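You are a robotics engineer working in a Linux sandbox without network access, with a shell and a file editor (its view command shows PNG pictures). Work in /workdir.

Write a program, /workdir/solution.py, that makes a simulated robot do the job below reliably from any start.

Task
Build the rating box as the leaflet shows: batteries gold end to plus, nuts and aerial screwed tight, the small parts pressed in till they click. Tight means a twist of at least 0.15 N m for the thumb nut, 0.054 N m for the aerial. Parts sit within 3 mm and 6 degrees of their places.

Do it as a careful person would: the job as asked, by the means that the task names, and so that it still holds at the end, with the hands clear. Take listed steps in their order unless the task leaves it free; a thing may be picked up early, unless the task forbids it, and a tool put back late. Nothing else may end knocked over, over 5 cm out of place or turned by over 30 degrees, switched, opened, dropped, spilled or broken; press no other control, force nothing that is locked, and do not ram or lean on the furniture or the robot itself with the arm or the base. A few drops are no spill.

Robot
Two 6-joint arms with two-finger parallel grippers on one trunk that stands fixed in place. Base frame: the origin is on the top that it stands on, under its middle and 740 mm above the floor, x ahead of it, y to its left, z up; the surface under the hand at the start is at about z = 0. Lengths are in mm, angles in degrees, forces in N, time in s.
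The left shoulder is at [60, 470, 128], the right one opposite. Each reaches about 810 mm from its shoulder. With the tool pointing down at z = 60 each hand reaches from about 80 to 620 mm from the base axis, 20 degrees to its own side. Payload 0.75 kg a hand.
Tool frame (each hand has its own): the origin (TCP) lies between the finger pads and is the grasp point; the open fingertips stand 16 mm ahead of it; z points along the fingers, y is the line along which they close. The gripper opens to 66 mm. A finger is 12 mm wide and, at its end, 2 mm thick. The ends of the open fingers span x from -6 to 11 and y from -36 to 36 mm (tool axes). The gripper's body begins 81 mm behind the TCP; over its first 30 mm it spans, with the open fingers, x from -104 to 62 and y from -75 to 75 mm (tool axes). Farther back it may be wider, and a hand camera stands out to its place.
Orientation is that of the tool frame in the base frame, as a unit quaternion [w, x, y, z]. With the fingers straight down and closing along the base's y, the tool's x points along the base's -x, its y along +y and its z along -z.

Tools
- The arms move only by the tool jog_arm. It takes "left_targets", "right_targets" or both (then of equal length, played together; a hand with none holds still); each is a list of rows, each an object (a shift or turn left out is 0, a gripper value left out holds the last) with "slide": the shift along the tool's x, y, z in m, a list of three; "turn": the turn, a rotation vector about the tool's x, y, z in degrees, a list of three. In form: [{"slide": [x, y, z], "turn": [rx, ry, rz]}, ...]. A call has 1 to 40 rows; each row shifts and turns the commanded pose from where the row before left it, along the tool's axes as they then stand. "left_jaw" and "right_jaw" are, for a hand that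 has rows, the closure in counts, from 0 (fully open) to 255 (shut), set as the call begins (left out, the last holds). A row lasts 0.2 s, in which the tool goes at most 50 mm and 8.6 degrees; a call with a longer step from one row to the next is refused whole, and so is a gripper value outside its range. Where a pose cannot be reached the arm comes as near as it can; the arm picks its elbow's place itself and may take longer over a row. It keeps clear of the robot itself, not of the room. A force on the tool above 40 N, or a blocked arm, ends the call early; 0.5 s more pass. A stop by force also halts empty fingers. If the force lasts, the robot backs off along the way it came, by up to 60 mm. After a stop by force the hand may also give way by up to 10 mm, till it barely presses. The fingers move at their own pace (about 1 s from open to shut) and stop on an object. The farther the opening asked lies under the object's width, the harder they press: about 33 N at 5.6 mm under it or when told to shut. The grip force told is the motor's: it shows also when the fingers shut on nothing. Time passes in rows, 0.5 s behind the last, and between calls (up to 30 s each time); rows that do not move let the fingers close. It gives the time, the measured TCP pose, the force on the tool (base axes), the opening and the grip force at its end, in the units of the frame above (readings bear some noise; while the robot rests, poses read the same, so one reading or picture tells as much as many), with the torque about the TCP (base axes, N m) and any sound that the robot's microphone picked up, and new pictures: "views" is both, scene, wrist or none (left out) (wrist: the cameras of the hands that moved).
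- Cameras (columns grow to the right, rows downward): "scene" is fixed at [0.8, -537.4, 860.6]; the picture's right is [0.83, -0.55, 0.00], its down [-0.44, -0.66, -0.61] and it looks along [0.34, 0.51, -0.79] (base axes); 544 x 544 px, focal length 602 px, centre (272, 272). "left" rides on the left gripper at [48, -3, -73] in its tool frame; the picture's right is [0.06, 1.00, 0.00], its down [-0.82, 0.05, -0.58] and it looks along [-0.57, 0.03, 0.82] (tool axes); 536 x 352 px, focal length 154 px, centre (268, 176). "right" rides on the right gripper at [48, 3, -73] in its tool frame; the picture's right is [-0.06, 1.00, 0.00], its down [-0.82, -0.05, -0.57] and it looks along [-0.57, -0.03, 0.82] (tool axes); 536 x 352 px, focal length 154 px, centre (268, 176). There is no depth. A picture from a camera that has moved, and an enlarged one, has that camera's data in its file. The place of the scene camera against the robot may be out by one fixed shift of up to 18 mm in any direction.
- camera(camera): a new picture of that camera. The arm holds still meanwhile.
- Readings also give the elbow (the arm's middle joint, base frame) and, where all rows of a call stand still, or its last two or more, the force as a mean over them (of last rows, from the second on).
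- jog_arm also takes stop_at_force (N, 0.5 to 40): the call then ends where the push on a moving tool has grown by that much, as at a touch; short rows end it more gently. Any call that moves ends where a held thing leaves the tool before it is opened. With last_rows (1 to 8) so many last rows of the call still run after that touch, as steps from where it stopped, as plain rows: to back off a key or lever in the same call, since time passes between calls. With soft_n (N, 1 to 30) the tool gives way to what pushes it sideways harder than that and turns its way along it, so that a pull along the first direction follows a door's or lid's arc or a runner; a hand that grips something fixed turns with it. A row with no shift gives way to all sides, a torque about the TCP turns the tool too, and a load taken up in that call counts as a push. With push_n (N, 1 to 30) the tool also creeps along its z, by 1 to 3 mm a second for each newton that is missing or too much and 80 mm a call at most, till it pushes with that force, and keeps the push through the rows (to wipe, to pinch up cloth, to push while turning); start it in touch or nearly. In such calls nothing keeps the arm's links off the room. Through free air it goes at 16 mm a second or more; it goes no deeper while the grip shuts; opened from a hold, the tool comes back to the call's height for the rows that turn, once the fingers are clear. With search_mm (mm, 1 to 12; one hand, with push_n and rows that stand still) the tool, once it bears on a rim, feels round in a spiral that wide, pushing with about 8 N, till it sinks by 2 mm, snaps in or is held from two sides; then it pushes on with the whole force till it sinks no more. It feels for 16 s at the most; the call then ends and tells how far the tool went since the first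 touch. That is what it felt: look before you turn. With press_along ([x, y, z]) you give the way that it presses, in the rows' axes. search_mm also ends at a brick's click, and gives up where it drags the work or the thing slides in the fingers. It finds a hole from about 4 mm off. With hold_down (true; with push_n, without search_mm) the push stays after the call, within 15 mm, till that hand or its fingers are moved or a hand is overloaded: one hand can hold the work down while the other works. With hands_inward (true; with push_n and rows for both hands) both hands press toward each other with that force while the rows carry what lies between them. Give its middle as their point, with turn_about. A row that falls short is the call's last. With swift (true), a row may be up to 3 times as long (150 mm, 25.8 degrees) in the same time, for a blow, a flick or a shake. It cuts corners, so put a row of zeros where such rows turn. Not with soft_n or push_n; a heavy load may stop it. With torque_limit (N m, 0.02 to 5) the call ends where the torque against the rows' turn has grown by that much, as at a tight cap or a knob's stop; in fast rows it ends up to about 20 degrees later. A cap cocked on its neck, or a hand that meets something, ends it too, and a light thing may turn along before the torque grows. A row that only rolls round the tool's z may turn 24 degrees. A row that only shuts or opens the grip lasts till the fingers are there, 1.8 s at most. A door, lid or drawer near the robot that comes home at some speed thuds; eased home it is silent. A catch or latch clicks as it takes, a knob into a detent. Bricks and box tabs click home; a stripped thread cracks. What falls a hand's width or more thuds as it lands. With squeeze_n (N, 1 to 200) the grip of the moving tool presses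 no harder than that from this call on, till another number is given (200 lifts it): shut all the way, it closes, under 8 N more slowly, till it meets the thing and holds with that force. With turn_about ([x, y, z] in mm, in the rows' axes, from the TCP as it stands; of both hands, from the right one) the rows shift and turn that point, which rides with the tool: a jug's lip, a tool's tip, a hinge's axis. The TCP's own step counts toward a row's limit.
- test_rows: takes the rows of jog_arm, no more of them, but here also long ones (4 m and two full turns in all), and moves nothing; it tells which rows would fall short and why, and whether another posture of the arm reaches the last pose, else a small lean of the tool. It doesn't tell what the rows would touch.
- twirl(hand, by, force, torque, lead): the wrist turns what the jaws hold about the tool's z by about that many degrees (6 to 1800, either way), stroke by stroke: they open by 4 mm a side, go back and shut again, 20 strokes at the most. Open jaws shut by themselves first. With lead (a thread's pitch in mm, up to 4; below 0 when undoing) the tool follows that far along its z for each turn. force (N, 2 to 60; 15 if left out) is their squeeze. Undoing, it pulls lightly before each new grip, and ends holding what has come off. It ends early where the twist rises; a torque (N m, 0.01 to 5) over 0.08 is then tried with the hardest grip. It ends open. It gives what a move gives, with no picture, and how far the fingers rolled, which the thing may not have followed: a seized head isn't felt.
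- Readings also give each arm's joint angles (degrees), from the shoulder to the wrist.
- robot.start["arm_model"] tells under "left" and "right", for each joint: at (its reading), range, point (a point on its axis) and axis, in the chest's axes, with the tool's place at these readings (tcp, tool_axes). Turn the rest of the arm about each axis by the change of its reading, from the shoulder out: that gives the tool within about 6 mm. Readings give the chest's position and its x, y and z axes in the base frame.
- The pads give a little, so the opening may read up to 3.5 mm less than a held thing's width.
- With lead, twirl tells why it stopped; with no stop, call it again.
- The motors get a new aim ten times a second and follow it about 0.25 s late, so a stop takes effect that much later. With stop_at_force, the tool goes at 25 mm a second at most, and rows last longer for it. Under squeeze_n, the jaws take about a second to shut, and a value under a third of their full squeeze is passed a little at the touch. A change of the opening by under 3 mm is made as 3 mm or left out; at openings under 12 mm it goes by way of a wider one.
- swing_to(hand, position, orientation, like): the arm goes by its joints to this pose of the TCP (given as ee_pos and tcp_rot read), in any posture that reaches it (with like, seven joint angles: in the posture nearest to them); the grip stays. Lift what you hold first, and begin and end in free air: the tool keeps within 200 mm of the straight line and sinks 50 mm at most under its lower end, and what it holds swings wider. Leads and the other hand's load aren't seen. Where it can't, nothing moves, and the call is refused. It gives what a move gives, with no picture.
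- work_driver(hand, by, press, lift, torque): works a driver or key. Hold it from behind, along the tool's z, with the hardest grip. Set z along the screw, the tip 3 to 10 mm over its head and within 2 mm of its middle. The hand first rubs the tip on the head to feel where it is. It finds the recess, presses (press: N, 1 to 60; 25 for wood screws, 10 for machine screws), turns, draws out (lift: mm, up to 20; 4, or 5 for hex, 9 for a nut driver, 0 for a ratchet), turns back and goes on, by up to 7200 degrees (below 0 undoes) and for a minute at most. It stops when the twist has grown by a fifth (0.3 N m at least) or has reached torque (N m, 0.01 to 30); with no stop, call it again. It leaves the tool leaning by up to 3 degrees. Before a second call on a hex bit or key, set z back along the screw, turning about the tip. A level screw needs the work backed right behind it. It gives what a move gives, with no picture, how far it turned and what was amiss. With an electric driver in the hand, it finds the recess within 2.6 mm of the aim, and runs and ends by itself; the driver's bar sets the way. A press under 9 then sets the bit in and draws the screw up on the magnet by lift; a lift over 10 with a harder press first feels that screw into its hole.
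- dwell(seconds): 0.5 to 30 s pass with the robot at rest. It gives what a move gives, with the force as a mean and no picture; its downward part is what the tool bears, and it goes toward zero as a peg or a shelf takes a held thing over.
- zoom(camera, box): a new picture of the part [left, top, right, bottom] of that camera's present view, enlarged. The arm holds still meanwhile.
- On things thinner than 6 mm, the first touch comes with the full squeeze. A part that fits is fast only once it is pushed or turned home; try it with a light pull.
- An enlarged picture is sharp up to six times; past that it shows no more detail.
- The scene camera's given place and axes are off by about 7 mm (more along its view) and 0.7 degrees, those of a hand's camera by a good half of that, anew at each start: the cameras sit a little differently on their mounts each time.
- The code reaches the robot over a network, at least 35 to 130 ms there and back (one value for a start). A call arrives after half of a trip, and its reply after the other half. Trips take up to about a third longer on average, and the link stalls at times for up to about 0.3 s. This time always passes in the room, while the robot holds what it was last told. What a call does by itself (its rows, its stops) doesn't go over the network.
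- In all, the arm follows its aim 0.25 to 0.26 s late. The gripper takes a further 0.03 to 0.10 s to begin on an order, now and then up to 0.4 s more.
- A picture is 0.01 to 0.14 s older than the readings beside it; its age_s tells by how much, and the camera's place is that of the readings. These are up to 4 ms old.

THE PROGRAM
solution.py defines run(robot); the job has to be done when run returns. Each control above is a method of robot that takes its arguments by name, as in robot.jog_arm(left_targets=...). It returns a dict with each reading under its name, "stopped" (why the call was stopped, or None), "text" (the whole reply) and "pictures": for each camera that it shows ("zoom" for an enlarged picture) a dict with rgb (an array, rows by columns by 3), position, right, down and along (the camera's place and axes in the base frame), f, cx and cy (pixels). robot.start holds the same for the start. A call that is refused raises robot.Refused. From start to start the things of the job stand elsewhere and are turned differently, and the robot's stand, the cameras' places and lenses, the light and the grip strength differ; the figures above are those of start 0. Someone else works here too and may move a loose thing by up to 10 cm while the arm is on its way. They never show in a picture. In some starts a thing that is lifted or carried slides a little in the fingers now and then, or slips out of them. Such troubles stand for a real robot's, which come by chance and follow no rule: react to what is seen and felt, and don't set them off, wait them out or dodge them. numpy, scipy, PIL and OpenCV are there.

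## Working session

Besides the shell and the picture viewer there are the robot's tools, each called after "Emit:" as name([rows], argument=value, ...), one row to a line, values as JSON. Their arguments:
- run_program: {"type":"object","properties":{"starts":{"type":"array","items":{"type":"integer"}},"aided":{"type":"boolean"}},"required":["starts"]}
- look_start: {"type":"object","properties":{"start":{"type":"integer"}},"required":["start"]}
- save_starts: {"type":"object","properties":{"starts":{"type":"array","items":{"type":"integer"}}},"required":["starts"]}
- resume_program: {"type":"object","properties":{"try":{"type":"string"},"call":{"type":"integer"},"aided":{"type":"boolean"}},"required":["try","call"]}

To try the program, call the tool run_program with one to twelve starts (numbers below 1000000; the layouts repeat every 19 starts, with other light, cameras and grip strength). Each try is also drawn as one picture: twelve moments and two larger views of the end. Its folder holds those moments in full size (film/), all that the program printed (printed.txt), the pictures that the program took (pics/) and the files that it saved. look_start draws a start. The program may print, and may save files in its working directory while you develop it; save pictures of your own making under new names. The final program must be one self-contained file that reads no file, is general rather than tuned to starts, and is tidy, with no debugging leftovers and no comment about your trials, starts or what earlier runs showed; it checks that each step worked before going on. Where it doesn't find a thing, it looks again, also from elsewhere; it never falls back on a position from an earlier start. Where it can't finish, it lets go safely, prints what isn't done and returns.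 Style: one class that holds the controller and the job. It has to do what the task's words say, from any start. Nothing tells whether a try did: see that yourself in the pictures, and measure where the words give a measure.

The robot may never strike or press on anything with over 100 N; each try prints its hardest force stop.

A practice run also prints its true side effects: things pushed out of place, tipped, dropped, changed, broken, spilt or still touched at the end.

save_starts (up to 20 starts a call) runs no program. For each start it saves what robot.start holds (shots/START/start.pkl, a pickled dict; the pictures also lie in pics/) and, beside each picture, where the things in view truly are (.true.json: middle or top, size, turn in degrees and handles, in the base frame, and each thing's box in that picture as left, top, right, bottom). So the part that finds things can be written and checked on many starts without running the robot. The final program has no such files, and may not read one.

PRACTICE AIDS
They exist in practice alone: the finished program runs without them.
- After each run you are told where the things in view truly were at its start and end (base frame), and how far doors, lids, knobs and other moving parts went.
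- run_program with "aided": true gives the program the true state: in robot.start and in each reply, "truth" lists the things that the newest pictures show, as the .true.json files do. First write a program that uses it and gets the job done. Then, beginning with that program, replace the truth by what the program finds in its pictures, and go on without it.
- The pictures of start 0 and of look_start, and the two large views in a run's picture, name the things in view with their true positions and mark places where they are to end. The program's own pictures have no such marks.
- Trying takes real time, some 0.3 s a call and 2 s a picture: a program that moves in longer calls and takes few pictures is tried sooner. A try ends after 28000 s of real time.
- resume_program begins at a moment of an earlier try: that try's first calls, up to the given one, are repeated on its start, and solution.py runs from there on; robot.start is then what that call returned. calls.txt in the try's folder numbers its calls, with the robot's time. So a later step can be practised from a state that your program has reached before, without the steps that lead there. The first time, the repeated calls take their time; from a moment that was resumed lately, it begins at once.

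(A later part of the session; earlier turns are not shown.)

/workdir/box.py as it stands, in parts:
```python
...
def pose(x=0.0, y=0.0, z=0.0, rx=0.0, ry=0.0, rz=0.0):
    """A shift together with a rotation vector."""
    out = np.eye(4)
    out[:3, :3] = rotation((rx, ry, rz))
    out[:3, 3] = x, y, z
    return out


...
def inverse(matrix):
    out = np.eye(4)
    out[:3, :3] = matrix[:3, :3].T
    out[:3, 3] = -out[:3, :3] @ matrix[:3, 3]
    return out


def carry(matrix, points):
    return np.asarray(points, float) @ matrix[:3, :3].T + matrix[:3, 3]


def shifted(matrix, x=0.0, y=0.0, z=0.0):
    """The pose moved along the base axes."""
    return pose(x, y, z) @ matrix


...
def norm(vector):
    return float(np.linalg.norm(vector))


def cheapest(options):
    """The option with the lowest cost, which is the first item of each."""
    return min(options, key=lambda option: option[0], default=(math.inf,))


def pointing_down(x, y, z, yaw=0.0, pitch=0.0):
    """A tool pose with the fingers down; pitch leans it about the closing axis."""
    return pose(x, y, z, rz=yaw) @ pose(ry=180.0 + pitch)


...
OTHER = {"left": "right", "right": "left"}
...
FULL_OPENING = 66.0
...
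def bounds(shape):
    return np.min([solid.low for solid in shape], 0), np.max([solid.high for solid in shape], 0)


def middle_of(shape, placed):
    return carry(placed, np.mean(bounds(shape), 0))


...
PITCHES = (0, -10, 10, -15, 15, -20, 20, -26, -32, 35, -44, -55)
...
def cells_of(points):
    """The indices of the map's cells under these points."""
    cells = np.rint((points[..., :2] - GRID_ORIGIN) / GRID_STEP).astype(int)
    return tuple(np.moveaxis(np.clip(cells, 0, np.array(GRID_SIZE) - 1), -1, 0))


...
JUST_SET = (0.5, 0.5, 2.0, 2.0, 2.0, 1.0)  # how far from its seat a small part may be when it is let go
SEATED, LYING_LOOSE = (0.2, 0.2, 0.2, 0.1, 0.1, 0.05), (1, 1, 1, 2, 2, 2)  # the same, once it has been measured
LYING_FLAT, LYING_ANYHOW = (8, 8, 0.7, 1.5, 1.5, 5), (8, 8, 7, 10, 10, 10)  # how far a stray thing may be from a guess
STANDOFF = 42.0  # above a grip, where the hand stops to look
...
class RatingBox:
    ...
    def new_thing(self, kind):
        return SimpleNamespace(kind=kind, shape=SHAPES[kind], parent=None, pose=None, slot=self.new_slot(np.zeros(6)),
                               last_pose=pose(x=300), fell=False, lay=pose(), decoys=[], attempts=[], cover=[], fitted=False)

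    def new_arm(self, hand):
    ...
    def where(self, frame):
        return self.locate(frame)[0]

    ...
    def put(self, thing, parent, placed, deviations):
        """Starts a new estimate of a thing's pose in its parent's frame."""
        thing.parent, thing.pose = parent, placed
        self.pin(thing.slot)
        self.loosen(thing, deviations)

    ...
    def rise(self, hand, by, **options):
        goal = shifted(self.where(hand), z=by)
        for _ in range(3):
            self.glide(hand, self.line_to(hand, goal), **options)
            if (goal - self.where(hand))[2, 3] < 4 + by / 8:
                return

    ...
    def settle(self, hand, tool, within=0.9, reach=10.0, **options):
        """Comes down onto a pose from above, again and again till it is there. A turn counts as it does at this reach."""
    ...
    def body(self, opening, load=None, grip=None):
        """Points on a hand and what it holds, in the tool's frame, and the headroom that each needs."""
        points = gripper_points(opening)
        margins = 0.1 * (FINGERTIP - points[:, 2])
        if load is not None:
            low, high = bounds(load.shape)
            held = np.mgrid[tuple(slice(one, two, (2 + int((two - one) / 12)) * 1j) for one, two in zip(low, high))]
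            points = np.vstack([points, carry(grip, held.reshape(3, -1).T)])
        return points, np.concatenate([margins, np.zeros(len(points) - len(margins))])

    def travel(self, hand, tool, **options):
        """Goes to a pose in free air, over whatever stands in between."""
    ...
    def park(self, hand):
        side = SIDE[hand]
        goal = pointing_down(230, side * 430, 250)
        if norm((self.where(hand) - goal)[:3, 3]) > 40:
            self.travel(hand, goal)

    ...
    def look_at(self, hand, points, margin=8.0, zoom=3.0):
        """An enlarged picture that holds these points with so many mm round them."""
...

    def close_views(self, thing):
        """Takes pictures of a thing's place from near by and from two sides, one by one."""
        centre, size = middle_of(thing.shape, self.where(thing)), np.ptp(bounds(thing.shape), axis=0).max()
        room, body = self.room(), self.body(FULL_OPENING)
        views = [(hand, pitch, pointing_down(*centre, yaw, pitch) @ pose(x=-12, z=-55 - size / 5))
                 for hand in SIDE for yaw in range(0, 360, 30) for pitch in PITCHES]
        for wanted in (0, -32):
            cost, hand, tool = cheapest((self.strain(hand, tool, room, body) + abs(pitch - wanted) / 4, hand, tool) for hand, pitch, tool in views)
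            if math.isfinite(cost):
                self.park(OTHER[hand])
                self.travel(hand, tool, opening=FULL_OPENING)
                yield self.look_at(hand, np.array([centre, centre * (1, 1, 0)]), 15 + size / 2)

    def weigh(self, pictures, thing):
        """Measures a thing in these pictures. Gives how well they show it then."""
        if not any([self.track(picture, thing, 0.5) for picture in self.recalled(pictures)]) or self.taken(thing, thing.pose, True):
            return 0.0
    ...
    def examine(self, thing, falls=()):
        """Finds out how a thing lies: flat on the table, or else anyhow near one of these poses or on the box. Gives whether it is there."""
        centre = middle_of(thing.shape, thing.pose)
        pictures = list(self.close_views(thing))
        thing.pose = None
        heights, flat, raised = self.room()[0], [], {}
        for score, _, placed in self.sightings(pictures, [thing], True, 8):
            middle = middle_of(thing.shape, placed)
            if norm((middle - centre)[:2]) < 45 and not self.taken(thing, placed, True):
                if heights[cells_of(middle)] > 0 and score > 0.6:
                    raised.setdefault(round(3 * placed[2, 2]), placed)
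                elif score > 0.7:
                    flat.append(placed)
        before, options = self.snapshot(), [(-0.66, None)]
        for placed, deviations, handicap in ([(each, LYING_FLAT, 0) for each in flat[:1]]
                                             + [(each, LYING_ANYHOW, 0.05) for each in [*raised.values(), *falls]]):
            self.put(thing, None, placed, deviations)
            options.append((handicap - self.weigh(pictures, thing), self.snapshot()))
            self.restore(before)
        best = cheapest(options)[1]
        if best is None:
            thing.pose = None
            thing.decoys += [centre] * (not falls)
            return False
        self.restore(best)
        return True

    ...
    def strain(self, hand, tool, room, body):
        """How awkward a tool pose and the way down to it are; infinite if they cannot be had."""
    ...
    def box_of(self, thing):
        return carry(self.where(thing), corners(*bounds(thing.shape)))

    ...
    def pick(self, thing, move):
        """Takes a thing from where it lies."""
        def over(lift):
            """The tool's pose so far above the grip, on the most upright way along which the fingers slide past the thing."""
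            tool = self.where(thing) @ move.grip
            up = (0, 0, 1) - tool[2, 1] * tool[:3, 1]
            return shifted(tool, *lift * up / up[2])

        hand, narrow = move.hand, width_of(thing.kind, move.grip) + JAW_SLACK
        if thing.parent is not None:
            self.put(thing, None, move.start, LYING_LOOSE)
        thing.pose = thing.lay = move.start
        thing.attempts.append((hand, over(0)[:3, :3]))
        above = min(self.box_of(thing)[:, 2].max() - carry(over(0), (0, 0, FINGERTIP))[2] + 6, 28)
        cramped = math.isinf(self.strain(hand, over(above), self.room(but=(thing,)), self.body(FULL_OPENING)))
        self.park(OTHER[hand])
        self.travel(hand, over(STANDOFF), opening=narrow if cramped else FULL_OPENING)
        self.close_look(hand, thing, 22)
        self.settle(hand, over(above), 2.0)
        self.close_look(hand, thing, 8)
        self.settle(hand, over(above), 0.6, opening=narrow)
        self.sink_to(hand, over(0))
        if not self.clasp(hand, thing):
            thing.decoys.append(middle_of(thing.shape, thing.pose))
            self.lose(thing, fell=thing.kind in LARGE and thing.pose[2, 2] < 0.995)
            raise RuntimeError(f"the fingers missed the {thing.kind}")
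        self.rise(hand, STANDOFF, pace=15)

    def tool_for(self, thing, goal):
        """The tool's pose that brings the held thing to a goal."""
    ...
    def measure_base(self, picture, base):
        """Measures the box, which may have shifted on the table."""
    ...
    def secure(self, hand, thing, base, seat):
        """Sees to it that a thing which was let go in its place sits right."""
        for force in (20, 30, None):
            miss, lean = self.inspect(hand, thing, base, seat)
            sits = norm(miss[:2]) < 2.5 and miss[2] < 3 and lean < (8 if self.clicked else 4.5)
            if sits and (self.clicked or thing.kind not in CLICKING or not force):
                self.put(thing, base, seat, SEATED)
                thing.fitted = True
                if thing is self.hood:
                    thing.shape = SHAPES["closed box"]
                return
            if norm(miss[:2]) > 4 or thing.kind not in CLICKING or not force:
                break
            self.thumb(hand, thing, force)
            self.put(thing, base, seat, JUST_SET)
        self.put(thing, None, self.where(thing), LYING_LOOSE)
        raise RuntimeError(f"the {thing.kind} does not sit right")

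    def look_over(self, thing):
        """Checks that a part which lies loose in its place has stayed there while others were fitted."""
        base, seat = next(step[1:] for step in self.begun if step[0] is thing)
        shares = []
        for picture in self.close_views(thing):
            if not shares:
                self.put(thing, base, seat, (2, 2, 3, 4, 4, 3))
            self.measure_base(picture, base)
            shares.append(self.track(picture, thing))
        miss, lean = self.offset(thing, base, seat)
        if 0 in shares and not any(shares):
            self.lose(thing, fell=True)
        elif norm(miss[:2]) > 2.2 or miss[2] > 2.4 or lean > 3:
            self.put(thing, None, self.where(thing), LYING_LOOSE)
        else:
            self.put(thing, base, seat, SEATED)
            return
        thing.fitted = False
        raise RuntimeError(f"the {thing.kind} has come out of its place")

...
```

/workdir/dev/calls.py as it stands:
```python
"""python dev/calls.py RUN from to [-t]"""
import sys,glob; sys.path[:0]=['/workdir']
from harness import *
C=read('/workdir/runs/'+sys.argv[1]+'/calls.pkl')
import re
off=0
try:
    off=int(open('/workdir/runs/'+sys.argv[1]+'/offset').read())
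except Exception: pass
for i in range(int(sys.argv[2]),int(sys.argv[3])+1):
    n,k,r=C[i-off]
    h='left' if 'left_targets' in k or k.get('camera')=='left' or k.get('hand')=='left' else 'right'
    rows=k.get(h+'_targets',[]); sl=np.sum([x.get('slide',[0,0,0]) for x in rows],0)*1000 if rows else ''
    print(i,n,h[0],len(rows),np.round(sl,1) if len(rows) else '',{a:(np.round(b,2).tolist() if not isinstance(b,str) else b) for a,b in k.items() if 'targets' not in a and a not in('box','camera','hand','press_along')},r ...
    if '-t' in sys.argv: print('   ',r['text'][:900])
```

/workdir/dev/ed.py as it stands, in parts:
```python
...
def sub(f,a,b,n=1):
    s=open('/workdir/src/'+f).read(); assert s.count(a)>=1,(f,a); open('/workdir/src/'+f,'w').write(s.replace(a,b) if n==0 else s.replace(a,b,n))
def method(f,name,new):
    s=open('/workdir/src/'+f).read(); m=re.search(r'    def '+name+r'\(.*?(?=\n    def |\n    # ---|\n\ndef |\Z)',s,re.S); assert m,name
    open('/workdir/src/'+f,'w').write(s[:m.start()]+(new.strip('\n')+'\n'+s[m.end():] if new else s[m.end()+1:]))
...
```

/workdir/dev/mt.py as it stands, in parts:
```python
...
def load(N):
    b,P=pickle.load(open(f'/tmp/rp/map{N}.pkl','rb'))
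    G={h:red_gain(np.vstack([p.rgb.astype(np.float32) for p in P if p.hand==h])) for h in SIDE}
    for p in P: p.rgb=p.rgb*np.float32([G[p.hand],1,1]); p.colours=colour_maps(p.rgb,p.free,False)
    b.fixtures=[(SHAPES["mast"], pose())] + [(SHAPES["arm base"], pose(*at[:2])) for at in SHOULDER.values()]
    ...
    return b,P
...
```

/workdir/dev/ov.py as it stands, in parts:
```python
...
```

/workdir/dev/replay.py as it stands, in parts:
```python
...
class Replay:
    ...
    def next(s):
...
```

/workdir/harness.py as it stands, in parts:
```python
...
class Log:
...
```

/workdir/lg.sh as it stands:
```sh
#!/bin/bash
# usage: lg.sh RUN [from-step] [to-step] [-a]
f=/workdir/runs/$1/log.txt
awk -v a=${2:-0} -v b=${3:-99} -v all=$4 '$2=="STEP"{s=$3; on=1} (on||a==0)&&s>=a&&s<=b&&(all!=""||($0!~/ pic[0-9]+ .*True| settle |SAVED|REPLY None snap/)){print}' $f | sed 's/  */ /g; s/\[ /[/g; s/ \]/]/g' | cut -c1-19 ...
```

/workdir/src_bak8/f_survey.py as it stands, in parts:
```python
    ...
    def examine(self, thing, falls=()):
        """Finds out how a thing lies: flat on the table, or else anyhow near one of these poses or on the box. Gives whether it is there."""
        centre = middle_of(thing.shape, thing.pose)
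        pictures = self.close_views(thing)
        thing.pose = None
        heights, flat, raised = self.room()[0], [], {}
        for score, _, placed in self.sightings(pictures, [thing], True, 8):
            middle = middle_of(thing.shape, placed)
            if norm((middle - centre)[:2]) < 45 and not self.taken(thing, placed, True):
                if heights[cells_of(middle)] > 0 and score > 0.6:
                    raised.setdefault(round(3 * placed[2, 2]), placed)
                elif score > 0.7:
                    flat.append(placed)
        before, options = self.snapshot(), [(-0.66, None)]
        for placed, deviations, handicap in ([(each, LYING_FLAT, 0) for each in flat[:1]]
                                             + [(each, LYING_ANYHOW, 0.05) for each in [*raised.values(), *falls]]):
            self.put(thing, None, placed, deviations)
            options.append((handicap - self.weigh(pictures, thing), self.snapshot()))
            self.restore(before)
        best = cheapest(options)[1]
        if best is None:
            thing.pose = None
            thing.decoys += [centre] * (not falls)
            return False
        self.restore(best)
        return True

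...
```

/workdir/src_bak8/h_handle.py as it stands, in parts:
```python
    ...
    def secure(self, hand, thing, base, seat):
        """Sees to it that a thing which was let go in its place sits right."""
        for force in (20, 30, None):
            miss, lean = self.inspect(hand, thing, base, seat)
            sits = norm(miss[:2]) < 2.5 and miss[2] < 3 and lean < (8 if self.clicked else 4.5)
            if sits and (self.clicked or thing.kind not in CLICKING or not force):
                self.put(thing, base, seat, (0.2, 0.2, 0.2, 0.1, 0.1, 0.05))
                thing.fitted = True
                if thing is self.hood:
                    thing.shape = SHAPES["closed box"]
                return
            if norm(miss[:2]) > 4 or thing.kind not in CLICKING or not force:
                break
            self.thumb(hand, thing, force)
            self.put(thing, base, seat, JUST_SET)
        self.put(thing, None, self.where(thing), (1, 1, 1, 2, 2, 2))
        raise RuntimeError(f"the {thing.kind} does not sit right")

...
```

Emit:
resume_program(try="058_start56", call=401, aided=true)

```text
start 56: the program ran to its end; ended at 1526 s after 335 calls; force stops 0; side effects: none; picture: runs/060_start56/film.png
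truly, at the start (base frame, mm): rating box chassis middle [361.0, -28.0, 33.0], turned 97.0 degrees; circuit board middle [174.0, 254.0, 22.0], turned -88.0 degrees; rating box hood middle [481.0, 40.0, 28.0], turned -91.0 degrees; battery middle [461.0, 303.0, 15.0], turned -67.0 degrees; battery middle [507.0, 323.0, 15.0], turned -67.0 degrees; radio module middle [250.0, -88.0, 8.0], turned -166.0 degrees; buzzer middle [269.0, 313.0, 8.0], turned 88.0 degrees; thumb nut middle [335.0, 267.0, 9.0], turned 45.0 degrees; thumb nut middle [422.0, -248.0, 9.0], turned 172.0 degrees; red push button middle [540.0, -329.0, 12.0], turned -34.0 degrees; orange push button middle [92.0, -71.0, 12.0], turned -177.0 degrees; yellow push button middle [256.0, -324.0, 12.0], turned 149.0 degrees; green push button middle [490.0, -213.0, 12.0], turned -99.0 degrees; blue push button middle [165.0, 32.0, 12.0], turned 157.0 degrees; volume knob middle [131.0, -256.0, 9.0], turned -146.0 degrees; lamp lens middle [368.0, -466.0, 10.0], turned 179.0 degrees
truly, at the end (base frame, mm): rating box chassis middle [361.0, -28.0, 33.0], turned 97.0 degrees; circuit board middle [354.0, 32.0, 24.0], turned 97.0 degrees; rating box hood middle [322.0, -46.0, 60.0], turned 84.0 degrees; battery middle [374.0, -135.0, 21.0], turned 96.0 degrees; battery middle [366.0, -71.0, 21.0], turned 97.0 degrees; radio module middle [357.0, 9.0, 32.0], turned -83.0 degrees; buzzer middle [350.0, 60.0, 30.0], turned 84.0 degrees; thumb nut middle [335.0, 267.0, 9.0], turned 45.0 degrees; thumb nut middle [422.0, -248.0, 9.0], turned 172.0 degrees; red push button middle [540.0, -329.0, 12.0], turned -34.0 degrees; orange push button middle [92.0, -71.0, 12.0], turned -177.0 degrees; yellow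 push button middle [256.0, -324.0, 12.0], turned 149.0 degrees; green push button middle [490.0, -213.0, 12.0], turned -99.0 degrees; blue push button middle [165.0, 32.0, 12.0], turned 157.0 degrees; volume knob middle [131.0, -256.0, 9.0], turned -146.0 degrees; lamp lens middle [368.0, -466.0, 10.0], turned 179.0 degrees
hood: the hood slipped out of the fingers
hood: the hood is nowhere to be seen
hood: the hood is nowhere to be seen
hood: the hood is nowhere to be seen
hood: the hood is nowhere to be seen
```

Emit:
resume_program(try="058_start66", call=329, aided=true)

```text
start 66: the program ran to its end; ended at 895 s after 73 calls; force stops 0; side effects: none; picture: runs/061_start66/film.png
truly, at the start (base frame, mm): rating box chassis middle [315.0, -30.0, 33.0], turned -90.0 degrees; circuit board middle [248.0, 297.0, 22.0], turned -91.0 degrees; rating box hood middle [422.0, 10.0, 28.0], turned -81.0 degrees; battery middle [318.0, 273.0, 15.0], turned -107.0 degrees; battery middle [366.0, 258.0, 15.0], turned -107.0 degrees; radio module middle [452.0, 258.0, 8.0], turned -52.0 degrees; buzzer middle [157.0, -21.0, 8.0], turned 96.0 degrees; thumb nut middle [287.0, -236.0, 9.0], turned 155.0 degrees; thumb nut middle [242.0, -33.0, 9.0], turned 56.0 degrees; red push button middle [144.0, -131.0, 12.0], turned 128.0 degrees; orange push button middle [436.0, -230.0, 12.0], turned -8.0 degrees; yellow push button middle [294.0, -285.0, 12.0], turned 68.0 degrees; green push button middle [98.0, -254.0, 12.0], turned -55.0 degrees; blue push button middle [469.0, -368.0, 12.0], turned -57.0 degrees; volume knob middle [356.0, -443.0, 9.0], turned 169.0 degrees; lamp lens middle [218.0, -84.0, 10.0], turned -2.0 degrees
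truly, at the end (base frame, mm): rating box chassis middle [315.0, -30.0, 33.0], turned -90.0 degrees; circuit board middle [315.0, -90.0, 24.0], turned -89.0 degrees; rating box hood middle [315.0, -31.0, 38.0], turned -90.0 degrees; battery middle [315.0, 14.0, 21.0], turned -90.0 degrees; battery middle [315.0, 78.0, 22.0], turned -90.0 degrees; radio module middle [315.0, -67.0, 32.0], turned 91.0 degrees; thumb nut middle [287.0, -236.0, 9.0], turned 155.0 degrees; thumb nut middle [242.0, -33.0, 9.0], turned 56.0 degrees; red push button middle [144.0, -131.0, 12.0], turned 128.0 degrees; orange push button middle [436.0, -230.0, 12.0], turned -8.0 degrees; yellow push button middle [294.0, -285.0, 12.0], turned 68.0 degrees; green push button middle [98.0, -254.0, 12.0], turned -55.0 degrees; blue push button middle [469.0, -368.0, 12.0], turned -57.0 degrees; lamp lens middle [218.0, -84.0, 10.0], turned -2.0 degrees; aerial middle [175.0, -259.0, 42.0], turned 144.0 degrees; module holder middle [205.0, 100.0, 6.0], turned -90.0 degrees
```

```bash
cd /workdir; ./lg.sh 059_start64 0 9 -a | grep -v settle | cut -c1-150 | head -70
```

```text
300 STEP 5 hood
300 PLAN hood left cost 1.2 final True from [481. 147. -0.] to [346. 77. 9.] pitch 0 0s
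303 pic75 chassis True score 0.86 share 0.77 moved [-0. -3.3 -2.8 -0.2 0.2 2.8]
303 pic75 board True score 0.79 share 0.98 moved [-0.1 0.9 6.9 -3.3 -1.2 -2.1]
306 pic76 chassis True score 0.79 share 0.87 moved [1.4 1.5 0.3 0.3 -1. 1.3]
306 pic76 board True score 0.85 share 0.80 moved [-0.6 -0.7 -4. -0.2 -0.3 0.2]
306 LOOKOVER [-0.8 -0.8 1.9] lean 3.6 pic 76 true [(28.0, 5)]
306 SETBACK RuntimeError: the board has come out of its place []
306 SAVED setback306
307 PLAN board right cost 2.0 final True from [338. 15. 22.] to [338. 14. 20.] pitch 10 0s
309 pic77 board True score 0.86 share 0.92 moved [-0.6 -1.1 0.4 -0.2 -0.4 0.7]
313 pic78 board True score 0.88 share 0.96 moved [0.3 -0.5 0. 0.1 -0.4 0.]
319 CLASP board True open 40.8 pad [3.1 -0. 10.6]
322 pic79 board True score 0.92 share 0.91 moved [0. 0.3 0.6 0.2 0. -0.4]
322 pic79 chassis True score 0.93 share 0.98 moved [-0.5 0.6 -0.6 0.1 0.1 0.4]
324 pic80 board True score 0.90 share 0.98 moved [0.1 0.2 0.1 -0.3 0.1 0.]
324 pic80 chassis True score 0.92 share 0.99 moved [-0.2 -0.2 -0.8 -0.1 0.1 0.1]
328 HOVER off [0.4 0.3 9.4] lean 0.1 pad [2.5 -0. 10.] q [59. 39. 69. 6. 60. -24.] truetilt [0]
329 PUSH 5 off [-1.4 0.5 -0.3] lean 0.5 F [0.4 1.4 6.3] open 40.8 
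330 pic81 board True score 0.90 share 0.99 moved [0. 0. 0. -0.4 0.2 0.]
330 pic81 chassis True score 0.93 share 1.00 moved [-0.2 0.3 -0.5 0.1 0. 0.1]
330 GAUGE [-1.2 0.6 0.3] lean 0 pic 81 true [(24.0, 0)]
334 LETGO z 19.9 rose [-0.3 -2.1 32.]
335 pic82 chassis True score 0.89 share 0.82 moved [0. 0.4 -0. 0.1 0. 0.1]
335 pic82 board True score 0.88 share 0.97 moved [-0.3 -0.1 0.1 -0.1 0.1 0.2]
335 INSPECT off [0.1 -0.3 -0.] lean 0.2 pic 82 true [(24.0, 0)]
335 PLAN hood left cost 1.2 final True from [481. 148. -0.] to [347. 74. 9.] pitch 0 0s
338 pic83 chassis True score 0.81 share 0.82 moved [-0.5 0.1 -0.4 0. 0.1 -0.1]
338 pic83 board True score 0.77 share 0.91 moved [0.7 1.4 2.3 0.5 0.7 0.1]
341 pic84 chassis True score 0.82 share 0.90 moved [0.1 -0.4 -0.2 0. 0.1 0.5]
341 pic84 board True score 0.85 share 0.91 moved [-1.4 -1.5 -2.1 -1.1 -3.9 -0.1]
341 LOOKOVER [-1.1 -0.2 -0.9] lean 3.2 pic 84 true [(24.0, 0)]
341 SETBACK RuntimeError: the board has come out of its place []
341 SAVED setback341
342 PLAN board left cost 2.6 final True from [339. 15. 19.] to [339. 14. 20.] pitch 3 0s
345 pic85 board True score 0.80 share 0.97 moved [0.2 0.8 2.7 1. 2.2 0.5]
348 pic86 board True score 0.84 share 0.95 moved [-0.1 -0.1 0.1 -0. 0.2 -0.1]
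355 CLASP board True open 40.8 pad [3.1 -0. 10.5]
358 pic87 board True score 0.94 share 0.94 moved [-0.1 -0.7 1.4 -1.2 -1.1 0.1]
358 pic87 chassis True score 0.84 share 0.94 moved [-0.5 -0.8 -0.6 -0.2 0.1 0.1]
361 pic88 board True score 0.87 share 0.94 moved [-0. 0.1 0.1 0.3 0. -0.1]
361 pic88 chassis True score 0.95 share 0.94 moved [0.6 1.8 0.3 0.4 -0.1 0.]
367 HOVER off [-0.3 0.3 8.1] lean 0.2 pad [2.5 0. 9.1] q [59. 44. 59. -4. 80. -37.] truetilt [2]
368 PUSH 5 off [-0.4 0.8 6.3] lean 0.1 F [-0.8 0.4 4.1] open 40.8 
369 pic89 board True score 0.87 share 0.99 moved [-0. 0. -0. -0.4 0.2 0.]
369 pic89 chassis True score 0.92 share 0.98 moved [0.1 0.5 0.1 0.3 -0. 0.]
369 GAUGE [-0.1 0.8 6.5] lean 1 pic 89 true [(30.0, 2)]
370 PUSH 8 search off [-1. 0.1 0.4] lean 0.6 F [0.2 1. 3.7] open 40.8 since the first touch: [-0.5, 0.6, -1.0]
371 pic90 board True score 0.83 share 0.97 moved [0. 0.1 0.4 0.1 -0.3 0.1]
371 pic90 chassis True score 0.91 share 0.94 moved [-0.1 1.4 0.4 0.2 -0. 0.1]
371 GAUGE [0.2 0.3 0.5] lean 1 pic 90 true [(24.0, 0)]
374 LETGO z 20.5 rose [-1.4 1.8 29.3]
375 pic91 chassis True score 0.91 share 0.90 moved [-0.3 0.8 -0.3 -0.2 0.1 0.2]
375 pic91 board True score 0.81 share 0.93 moved [-0.3 0.6 0.4 0.2 -0.8 -0.1]
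375 INSPECT off [-0.5 -0.3 0.4] lean 0.8 pic 91 true [(24.0, 0)]
375 PLAN hood left cost 1.2 final True from [481. 148. -0.] to [347. 75. 9.] pitch 0 0s
377 pic92 chassis True score 0.82 share 0.79 moved [-0.5 -2.1 -1.4 -0.3 0. 0.3]
377 pic92 board True score 0.81 share 0.87 moved [0.7 2.6 1.8 0.5 0.7 -0.1]
380 pic93 chassis True score 0.84 share 0.89 moved [0.4 0. -0.3 0. 0.2 -0.]
380 pic93 board True score 0.87 share 0.74 moved [-0.9 -0.7 -2.5 -0.5 -0.8 0.2]
380 LOOKOVER [-2.4 -0.3 -1.] lean 0.1 pic 93 true [(24.0, 0)]
380 SETBACK RuntimeError: the board has come out of its place []
380 SAVED setback380
381 PLAN board left cost 2.6 final True from [340. 17. 19.] to [339. 15. 20.] pitch 0 0s
384 pic94 board True score 0.83 share 0.96 moved [-0.5 -0.8 1.5 -0.4 -0.4 0.2]
387 pic95 board True score 0.85 share 0.96 moved [0. -0.2 0.4 -0. -0.3 -0.]
393 CLASP board True open 40.8 pad [3. 0. 8.5]
396 pic96 board True score 0.94 share 0.92 moved [-0.1 -0.5 0.1 0.2 0.7 0.1]
396 pic96 chassis True score 0.92 share 0.81 moved [0. 0.6 -0.1 0.1 0. -0.1]
399 pic97 board True score 0.88 share 0.94 moved [0. 0. 0.3 -0.3 -0.2 -0.]
```

```bash
cd /workdir && ./lg.sh 060_start56 0 9 | grep -v "chassis False" | cut -c1-170 | head -50; ./lg.sh 061_start66 0 9 | cut -c1-170 | head -40
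```

```text
402 STEP 5 hood
407 EXAMINE [101, 102] [(0.77, 0, [344, -25, 50]), (0.66, 0, [343, 10, 37]), (0.63, 0, [350, -95, 37]), (0.51, 0, [360, -57, 37])]
407 WEIGH z 22 tilt 0 -> [346. -26. 49.] 20 0.95
407 WEIGH z 36 tilt 0 -> [346. -26. 50.] 20 0.95
407 WEIGH z 24 tilt 0 -> [346. -26. 50.] 20 0.94
407 WEIGH z 12 tilt 0 -> [346. -26. 49.] 20 0.95
407 WEIGH z 0 tilt 0 -> [346. -26. 49.] 20 0.95
408 FOUND hood ([346.0, -26.0, 50.0], 20) pics 101-102 true ['([349.0, -23.0, 48.0], 21)']
408 PLAN hood right cost 1.8 final True from [356. -25. 24.] to [359. -28. 9.] pitch 20 0s
418 CLASP hood True open 55.4 pad [0.6 -0. 2.4]
419 SETDOWN hood [190. -80. 0.]
420 REPLY stopped in row 5 (right hand): the held thing left the tool; the commanded pose is now the measured one None 
420 SETBACK RuntimeError: the hood slipped out of the fingers ['set_down', 'travel', 'glide', 'drift', 'send', 'take_in']
426 EXAMINE [105, 106] [(0.59, 0, [372, -67, 28]), (0.59, 0, [358, -72, 37]), (0.58, 0, [330, -42, 50]), (0.57, 0, [332, -47, 37])]
426 pic105 hood False score 0.00 share 0.00 moved [-0. -0. 0. 0. 0. -0.]
426 pic106 hood False score 0.58 share 0.28 moved [-0. 0. 0. 0. 0. -0.]
426 WEIGH z 22 tilt 4 -> [216. -75. 49.] 4 0.0
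426 pic105 hood False score 0.00 share 0.00 moved [-0. -0. 0. 0. 0. -0.]
426 pic106 hood False score 0.48 share 0.25 moved [-0. 0. 0. 0. 0. -0.]
426 WEIGH z 10 tilt 4 -> [216. -75. 37.] 4 0.0
483 FOUND hood None pics 105-130 true ['([322.0, -46.0, 60.0], 11)']
483 SETBACK RuntimeError: the hood is nowhere to be seen []
489 EXAMINE [131, 132] [(0.6, 0, [328, -40, 50]), (0.59, 0, [352, -68, 37]), (0.59, 0, [331, -51, 37]), (0.58, 0, [373, -67, 28])]
489 pic131 hood False score 0.00 share 0.00 moved [-0. -0. 0. -0. 0. -0.]
489 pic132 hood False score 0.55 share 0.34 moved [-0. 0. 0. -0. 0. 0.]
489 WEIGH z 22 tilt 4 -> [216. -75. 49.] 4 0.0
489 pic131 hood False score 0.00 share 0.00 moved [-0. -0. 0. -0. 0. -0.]
489 pic132 hood False score 0.00 share 0.00 moved [-0. 0. 0. -0. 0. 0.]
489 WEIGH z 10 tilt 4 -> [216. -75. 37.] 4 0.0
546 FOUND hood None pics 131-156 true ['([322.0, -46.0, 60.0], 11)']
546 SETBACK RuntimeError: the hood is nowhere to be seen []
552 EXAMINE [157, 158] [(0.59, 0, [350, -64, 37]), (0.59, 0, [334, -47, 37]), (0.58, 0, [331, -40, 50]), (0.57, 0, [369, -72, 28])]
552 pic157 hood False score 0.00 share 0.00 moved [-0. -0. 0. -0. 0. 0.]
552 pic158 hood False score 0.58 share 0.31 moved [0. -0. 0. -0. -0. -0.]
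552 WEIGH z 22 tilt 4 -> [216. -75. 49.] 4 0.0
552 pic157 hood False score 0.00 share 0.00 moved [-0. -0. 0. -0. 0. 0.]
552 pic158 hood False score 0.56 share 0.28 moved [0. 0. 0. -0. -0. -0.]
552 WEIGH z 10 tilt 4 -> [216. -75. 37.] 4 0.0
609 FOUND hood None pics 157-182 true ['([322.0, -46.0, 60.0], 11)']
609 SETBACK RuntimeError: the hood is nowhere to be seen []
615 EXAMINE [183, 184] [(0.61, 0, [328, -39, 50]), (0.6, 0, [358, -71, 37]), (0.59, 0, [362, -74, 28]), (0.57, 0, [333, -47, 37])]
615 pic183 hood False score 0.00 share 0.00 moved [-0. -0. 0. 0. -0. 0.]
615 pic184 hood False score 0.60 share 0.33 moved [-0. 0. 0. -0. -0. -0.]
615 WEIGH z 22 tilt 4 -> [216. -75. 49.] 4 0.0
615 pic183 hood False score 0.00 share 0.00 moved [-0. -0. 0. 0. -0. 0.]
615 pic184 hood False score 0.00 share 0.00 moved [0. 0. 0. -0. -0. -0.]
615 WEIGH z 10 tilt 4 -> [216. -75. 37.] 4 0.0
672 FOUND hood None pics 183-208 true ['([322.0, -46.0, 60.0], 11)']
672 SETBACK RuntimeError: the hood is nowhere to be seen []
678 EXAMINE [209, 210] [(0.61, 0, [351, -68, 37]), (0.61, 0, [329, -40, 50]), (0.59, 0, [379, -27, 28]), (0.57, 0, [331, -51, 37])]
330 STEP 5 hood
335 EXAMINE [81, 82] [(0.79, 0, [303, -41, 50]), (0.7, 0, [303, -113, 50]), (0.66, 0, [304, -74, 37]), (0.66, 0, [304, -5, 37])]
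335 WEIGH z 22 tilt 0 -> [305. -41. 48.] 19 0.94
335 WEIGH z 43 tilt 1 -> [309. -40. 49.] 20 0.92
335 WEIGH z 31 tilt 1 -> [306. -41. 48.] 19 0.93
335 WEIGH z 19 tilt 1 -> [306. -42. 48.] 19 0.93
335 WEIGH z 7 tilt 1 -> [306. -42. 47.] 19 0.93
336 FOUND hood ([305.0, -41.0, 48.0], 19) pics 81-82 true ['([304.0, -39.0, 48.0], 21)']
336 PLAN hood right cost 1.6 final True from [314. -41. 22.] to [316. -33. 9.] pitch 19 0s
348 CLASP hood True open 55.4 pad [0.8 0. 1.5]
349 SETDOWN hood [350. -350. 0.]
354 PUSH 4 F [-0.4 -1.3 10.7] open 55.4 
357 LETGO z -2.1 rose [0.1 -1.2 35.5]
358 PLAN hood right cost 1.0 final True from [351. -350. 0.] to [316. -34. 9.] pitch 0 0s
363 LOOKOVER [0.6 0. -0.5] lean 1.1 pic 87 true [(24.0, 0)]
380 CLASP hood True open 55.4 pad [1.9 0. 1.7]
393 HOVER off [-0.3 -0.3 17.6] lean 0.0 pad [1.2 0.1 2.5] q [58. 34. 73. 6. 73. -32.] truetilt [1]
394 PUSH 5 off [-0.3 -0.1 0.2] lean 0.3 F [-0.4 0.5 8.1] open 55.4 
395 GAUGE [-0.8 -0.2 0.3] lean 0 pic 95 true [(38.0, 1)]
399 LETGO z 9.7 rose [-0.2 -0.9 33.1]
400 INSPECT off [0. 0. 0.] lean 0.1 pic 96 true [(38.0, 0)]
401 TRUE chassis [315.0, -30.0] -90.0 | hood [1. 0. 38.] yaw 0 tilt 0
401 END 6 fitted, setbacks 0 pics 96 wall 101 robot 84 cpu 17
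402 FINAL chassis [315.0, -30.0] -90.0 | yellow [255. -21. 12.] yaw 158 tilt 0 | nut [206. -28. 9.] yaw -115 tilt 0 | buzzer [88. 0. 31.] yaw 121 tilt 0 | radio [37. 0. 3
```

```bash
cd /workdir && python dev/calls.py 060_start56 417 421 | cut -c1-250; python dev/ov.py 059_start64 2 75 76 83 84 92 93; cp v/a.png v/b.png; python dev/ov.py 060_start56 2 101 102 105 106
```

```text
417 jog_arm r 7 [ 1.5 -2.4 30.6] {} 982.4 [349.8, -25.1, 52.0] [-0.1, 0.9, 1.0] 63.5  
418 jog_arm r 3 [0 0 0] {'right_jaw': 255} 983.8 [349.9, -24.9, 51.6] [-2.2, 0.2, 4.0] 55.4  
419 jog_arm r 6 [ -3.7 -23.7 -53.2] {} 985.5 [349.9, -27.1, 87.9] [0.4, 1.1, -2.9] 55.4  
420 jog_arm r 7 [ 76.3 142.4  -8.1] {} 989.3 [221.4, -73.7, 112.0] [1.2, 1.9, -0.4] 0.0  stopped in row 5 (right hand): the held thing left the tool; the commanded pose is now the measured one
421 jog_arm r 6 [ -3.8  -4.6 -53.4] {} 991.1 [221.0, -73.5, 156.1] [0.4, 0.0, -0.4] 0.0  
```

View /workdir/v/b.png

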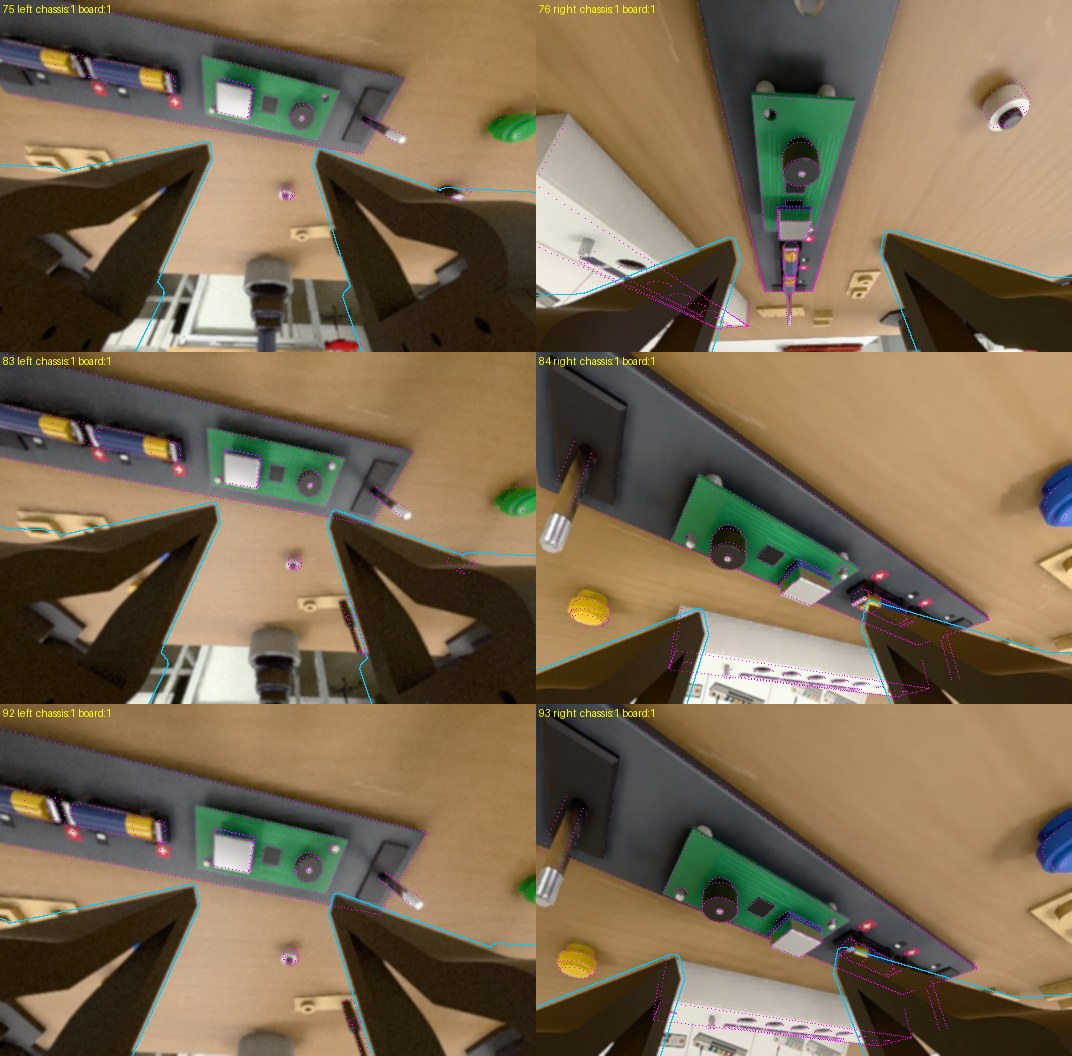

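View /workdir/v/a.png

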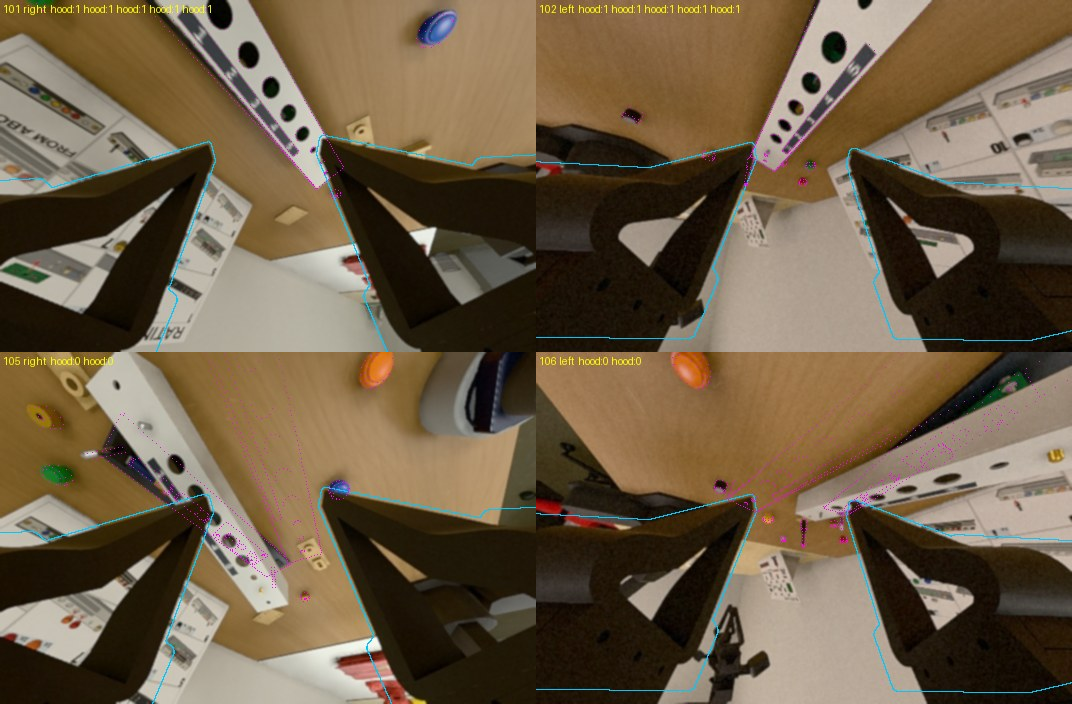

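```bash
cd /workdir && python - <<'E'
import sys; sys.path[:0]=['dev']
from ed import *
method('h_handle.py','look_over','''
    def look_over(self, thing):
        """Checks that a part which lies loose in its place has stayed there, from where it was seen to sit right."""
        base, seat = next(step[1:] for step in self.begun if step[0] is thing)
        hand, tool = thing.seen_from
        self.park(OTHER[hand])
        self.travel(hand, shifted(self.where(base) @ tool, z=30), opening=FULL_OPENING)
        self.measure_base(self.look_at(hand, self.box_of(thing), 25, 2.5), base)
        self.settle(hand, self.where(base) @ tool, 3)
        thing.fitted = False
        self.put(thing, base, seat, (1.5, 1.5, 3, 4, 4, 2))
        self.secure(hand, thing, base, seat)
''')
sub('h_handle.py','''            sits = norm(miss[:2]) < 2.5 and miss[2] < 3 and lean < (8 if self.clicked else 4.5)
''','''            highest, steepest = (2.3, 3) if thing is self.board else (3, 8 if self.clicked else 4.5)
            sits = norm(miss[:2]) < 2.5 and miss[2] < highest and lean < steepest
''')
sub('h_handle.py','''                self.put(thing, base, seat, SEATED)
                thing.fitted = True
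''','''                self.put(thing, base, seat, (0.2, 0.2, 0.2, 0.1, 0.1, 0.05))
                thing.fitted, thing.seen_from = True, (hand, inverse(self.where(base)) @ self.where(hand))
''')
sub('d_class.py','''SEATED, LYING_LOOSE = (0.2, 0.2, 0.2, 0.1, 0.1, 0.05), (1, 1, 1, 2, 2, 2)  # the same, once it has been measured
''','''LYING_LOOSE = (1, 1, 1, 2, 2, 2)  # how far a part that lies loose on the box may be from where it was measured
''')
sub('d_class.py','cover=[], fitted=False)','cover=[],\n                               fitted=False, seen_from=None)')
sub('h_handle.py','''        self.rise(hand, STANDOFF, pace=15)

    def tool_for''','''        cloud = carry(self.where(thing), bulk_of(thing.shape))
        self.rise(hand, np.clip((self.room()[2][cells_of(cloud)] - cloud[:, 2]).max() + 20, STANDOFF, 2 * STANDOFF), pace=15)

    def tool_for''')
sub('e_motion.py','''            low, high = bounds(load.shape)
            held = np.mgrid[tuple(slice(one, two, (2 + int((two - one) / 12)) * 1j) for one, two in zip(low, high))]
            points = np.vstack([points, carry(grip, held.reshape(3, -1).T)])
''','''            points = np.vstack([points, carry(grip, bulk_of(load.shape))])
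''')
method('f_survey.py','close_views','''
    def close_views(self, thing):
        """Pictures of a thing's place from near by and from two sides."""
        centre, size = middle_of(thing.shape, thing.pose), np.ptp(bounds(thing.shape), axis=0).max()
        room, body = self.room(), self.body(FULL_OPENING)
        views = [(hand, pitch, pointing_down(*centre, yaw, pitch) @ pose(x=-12, z=-55 - size / 5))
                 for hand in SIDE for yaw in range(0, 360, 30) for pitch in PITCHES]
        pictures = []
        for wanted in (0, -32):
            cost, hand, tool = cheapest((self.strain(hand, tool, room, body) + abs(pitch - wanted) / 4, hand, tool) for hand, pitch, tool in views)
            if math.isfinite(cost):
                self.park(OTHER[hand])
                self.travel(hand, tool, opening=FULL_OPENING)
                pictures.append(self.look_at(hand, np.array([centre, centre * (1, 1, 0)]), 15 + size / 2))
        return pictures
''')
sub('f_survey.py','pictures = list(self.close_views(thing))','pictures = self.close_views(thing)')
E
grep -n "^def " src/b_shapes.py src/c_vision.py | head -70; grep -n "def bounds" -A6 box.py; grep -n "def table_guesses" -A42 box.py
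```

```text
src/b_shapes.py:6:def block(colour, x, y, z, edges="tv"):
src/b_shapes.py:12:def drum(colour, radius, z, edges="tbv", at=(0.0, 0.0)):
src/b_shapes.py:19:def about(middle, half):
src/b_shapes.py:23:def on(height):
src/b_shapes.py:28:def corners(low, high):
src/b_shapes.py:32:def rim_points(solid, top):
src/b_shapes.py:41:def bounds(shape):
src/b_shapes.py:45:def middle_of(shape, placed):
src/b_shapes.py:49:def first_hit(shape, origins, rays):
src/b_shapes.py:67:def hidden(shape, points, eye):
src/b_shapes.py:73:def distance_to(shape, points):
src/b_shapes.py:84:def along_line(start, end, step):
src/b_shapes.py:93:def outline(shape, eye, step):
src/b_shapes.py:120:def finger_edges(opening):
src/b_shapes.py:131:def finger_core(lines, opening):
src/b_shapes.py:136:def finger_slices(opening, side, heights):
src/b_shapes.py:146:def finger_root(opening, side):
src/b_shapes.py:150:def finger_blocks(opening, held):
src/b_shapes.py:156:def gripper_points(opening):
src/b_shapes.py:246:def variants(kind, placed):
src/b_shapes.py:251:def stands(kind, placed):
src/b_shapes.py:256:def grips_of(kind, placed):
src/b_shapes.py:286:def upright_grip(kind):
src/b_shapes.py:292:def span_of(kind, grip):
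src/b_shapes.py:300:def width_of(kind, grip):
src/b_shapes.py:304:def resting(kind, turn):
src/b_shapes.py:310:def laid_out(kind):
src/b_shapes.py:314:def any_rest(kind):
src/b_shapes.py:334:def safe_rests(kind, lay):
src/b_shapes.py:345:def on_table(kind, shift, turn):
src/c_vision.py:10:def ramp(values, none, full):
src/c_vision.py:14:def red_gain(rgb):
src/c_vision.py:19:def colour_maps(rgb, free, shaded):
src/c_vision.py:50:def project(picture, points):
src/c_vision.py:57:def rays_through(picture, pixels):
src/c_vision.py:62:def pixel_at(image, pixels):
src/c_vision.py:70:def in_view(picture, points):
src/c_vision.py:75:def blot(mask, picture, points, margin):
src/c_vision.py:82:def displaced(placed, change):
src/c_vision.py:90:def pattern_of(shape, hit, solid, points):
src/c_vision.py:106:def pattern_from_above(shape, rest):
src/c_vision.py:120:def pattern_in(picture, shape, placed):
src/c_vision.py:140:def likeness(picture, pattern, points, surround):
src/c_vision.py:147:def root_of(spread):
src/c_vision.py:152:def likeness_after(picture, pattern, origin, changes, surround):
src/c_vision.py:157:def best_change(picture, pattern, origin, spread, surround, chance):
src/c_vision.py:170:def edge_offsets(picture, points, directions, reach):
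src/c_vision.py:191:def fit_edges(picture, edges, origin, spread, change, reaches):
src/c_vision.py:218:def placed_edges(placed, edges):
src/c_vision.py:222:def table_guesses(picture, kind, rest, allowed, surround):
src/c_vision.py:256:def cells_of(points):
src/c_vision.py:262:def grid_points():
src/c_vision.py:267:def widened(layer, radius):
src/c_vision.py:271:def height_map(bodies):
src/c_vision.py:283:def clearance(room, clouds, margins):
src/c_vision.py:290:def leaflet_foot(covered):
240:def bounds(shape):
241-    return np.min([solid.low for solid in shape], 0), np.max([solid.high for solid in shape], 0)
242-
243-
244-def middle_of(shape, placed):
245-    return carry(placed, np.mean(bounds(shape), 0))
246-
779:def table_guesses(picture, kind, rest, allowed, surround):
780-    """The poses on the table at which the picture is most like this thing, lying as in rest."""
781-    pattern = pattern_from_above(SHAPES[kind], rest)
782-    own = pattern.points[pattern.colours >= 0]
783-    width, length = np.sort(np.ptp(own[:, :2], axis=0))
784-    step = np.clip(width / 5, 3.0, 16.0)
785-    spins = kind in ROUND and abs(rest[2, 2]) > 0.99
786-    yaw_step = 360.0 if spins else math.degrees(2 * step / length)
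787-    middle = own.mean(0)
788-    cells = np.mgrid[TABLE_X[0]:TABLE_X[1]:step, TABLE_Y[0]:TABLE_Y[1]:step, 0:1].reshape(3, -1).T
789-    rows, columns, inside = pixel_at(allowed, project(picture, cells + (0, 0, middle[2])))
790-    reach = max(7, int(picture.focus * (16 / picture.camera[2, 3] - 0.025)))
791-    coloured = cv2.dilate(picture.colours[COLOURS.index(OWN_COLOUR[kind])] * allowed, np.ones((reach, reach)))
792-    cells = cells[inside & allowed[rows, columns] & (coloured[rows, columns] > 0.5)]
793-    if not len(cells):
794-        return []
795-    yaws = np.arange(0, 360, yaw_step)
796-    turned = [(pattern.points - middle * (1, 1, 0)) @ rotation((0, 0, yaw)).T for yaw in yaws]
797-    scores = np.array([likeness(picture, pattern, cells[:, None] + points, surround) for points in turned])
798-    guesses = []
799-    while len(guesses) < 4 and scores.max() > 0.55:
800-        yaw, cell = np.unravel_index(scores.argmax(), scores.shape)
801-        guesses.append(pose(*cells[cell], rz=yaws[yaw]) @ pose(*-middle[:2]) @ rest)
802-        near = np.linalg.norm(cells - cells[cell], axis=1) < max(0.8 * width, 0.3 * length)
803-        scores[np.ix_(np.abs(wrap(yaws - yaws[yaw])) < 50, near)] = 0
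804-    return [(guess, (0.6 * step, 0.6 * step, 0, 0, 0, 0 if spins else 0.6 * yaw_step)) for guess in guesses]
805-
806-
807-# ---------------------------------------------------------------- the room as a map of heights
808-
809-GRID_ORIGIN, GRID_STEP, GRID_SIZE = np.array([-200.0, -760.0]), 2.0, (560, 760)
810-GAPS = (0, 2, 4, 8, 14, 24)  # the sideways clearances that are told apart
811-
812-
813-def cells_of(points):
814-    """The indices of the map's cells under these points."""
815-    cells = np.rint((points[..., :2] - GRID_ORIGIN) / GRID_STEP).astype(int)
816-    return tuple(np.moveaxis(np.clip(cells, 0, np.array(GRID_SIZE) - 1), -1, 0))
817-
818-
819-def grid_points():
820-    xs, ys = np.indices(GRID_SIZE) * GRID_STEP + GRID_ORIGIN[:, None, None]
821-    return np.dstack([xs, ys, np.zeros(GRID_SIZE)])
```

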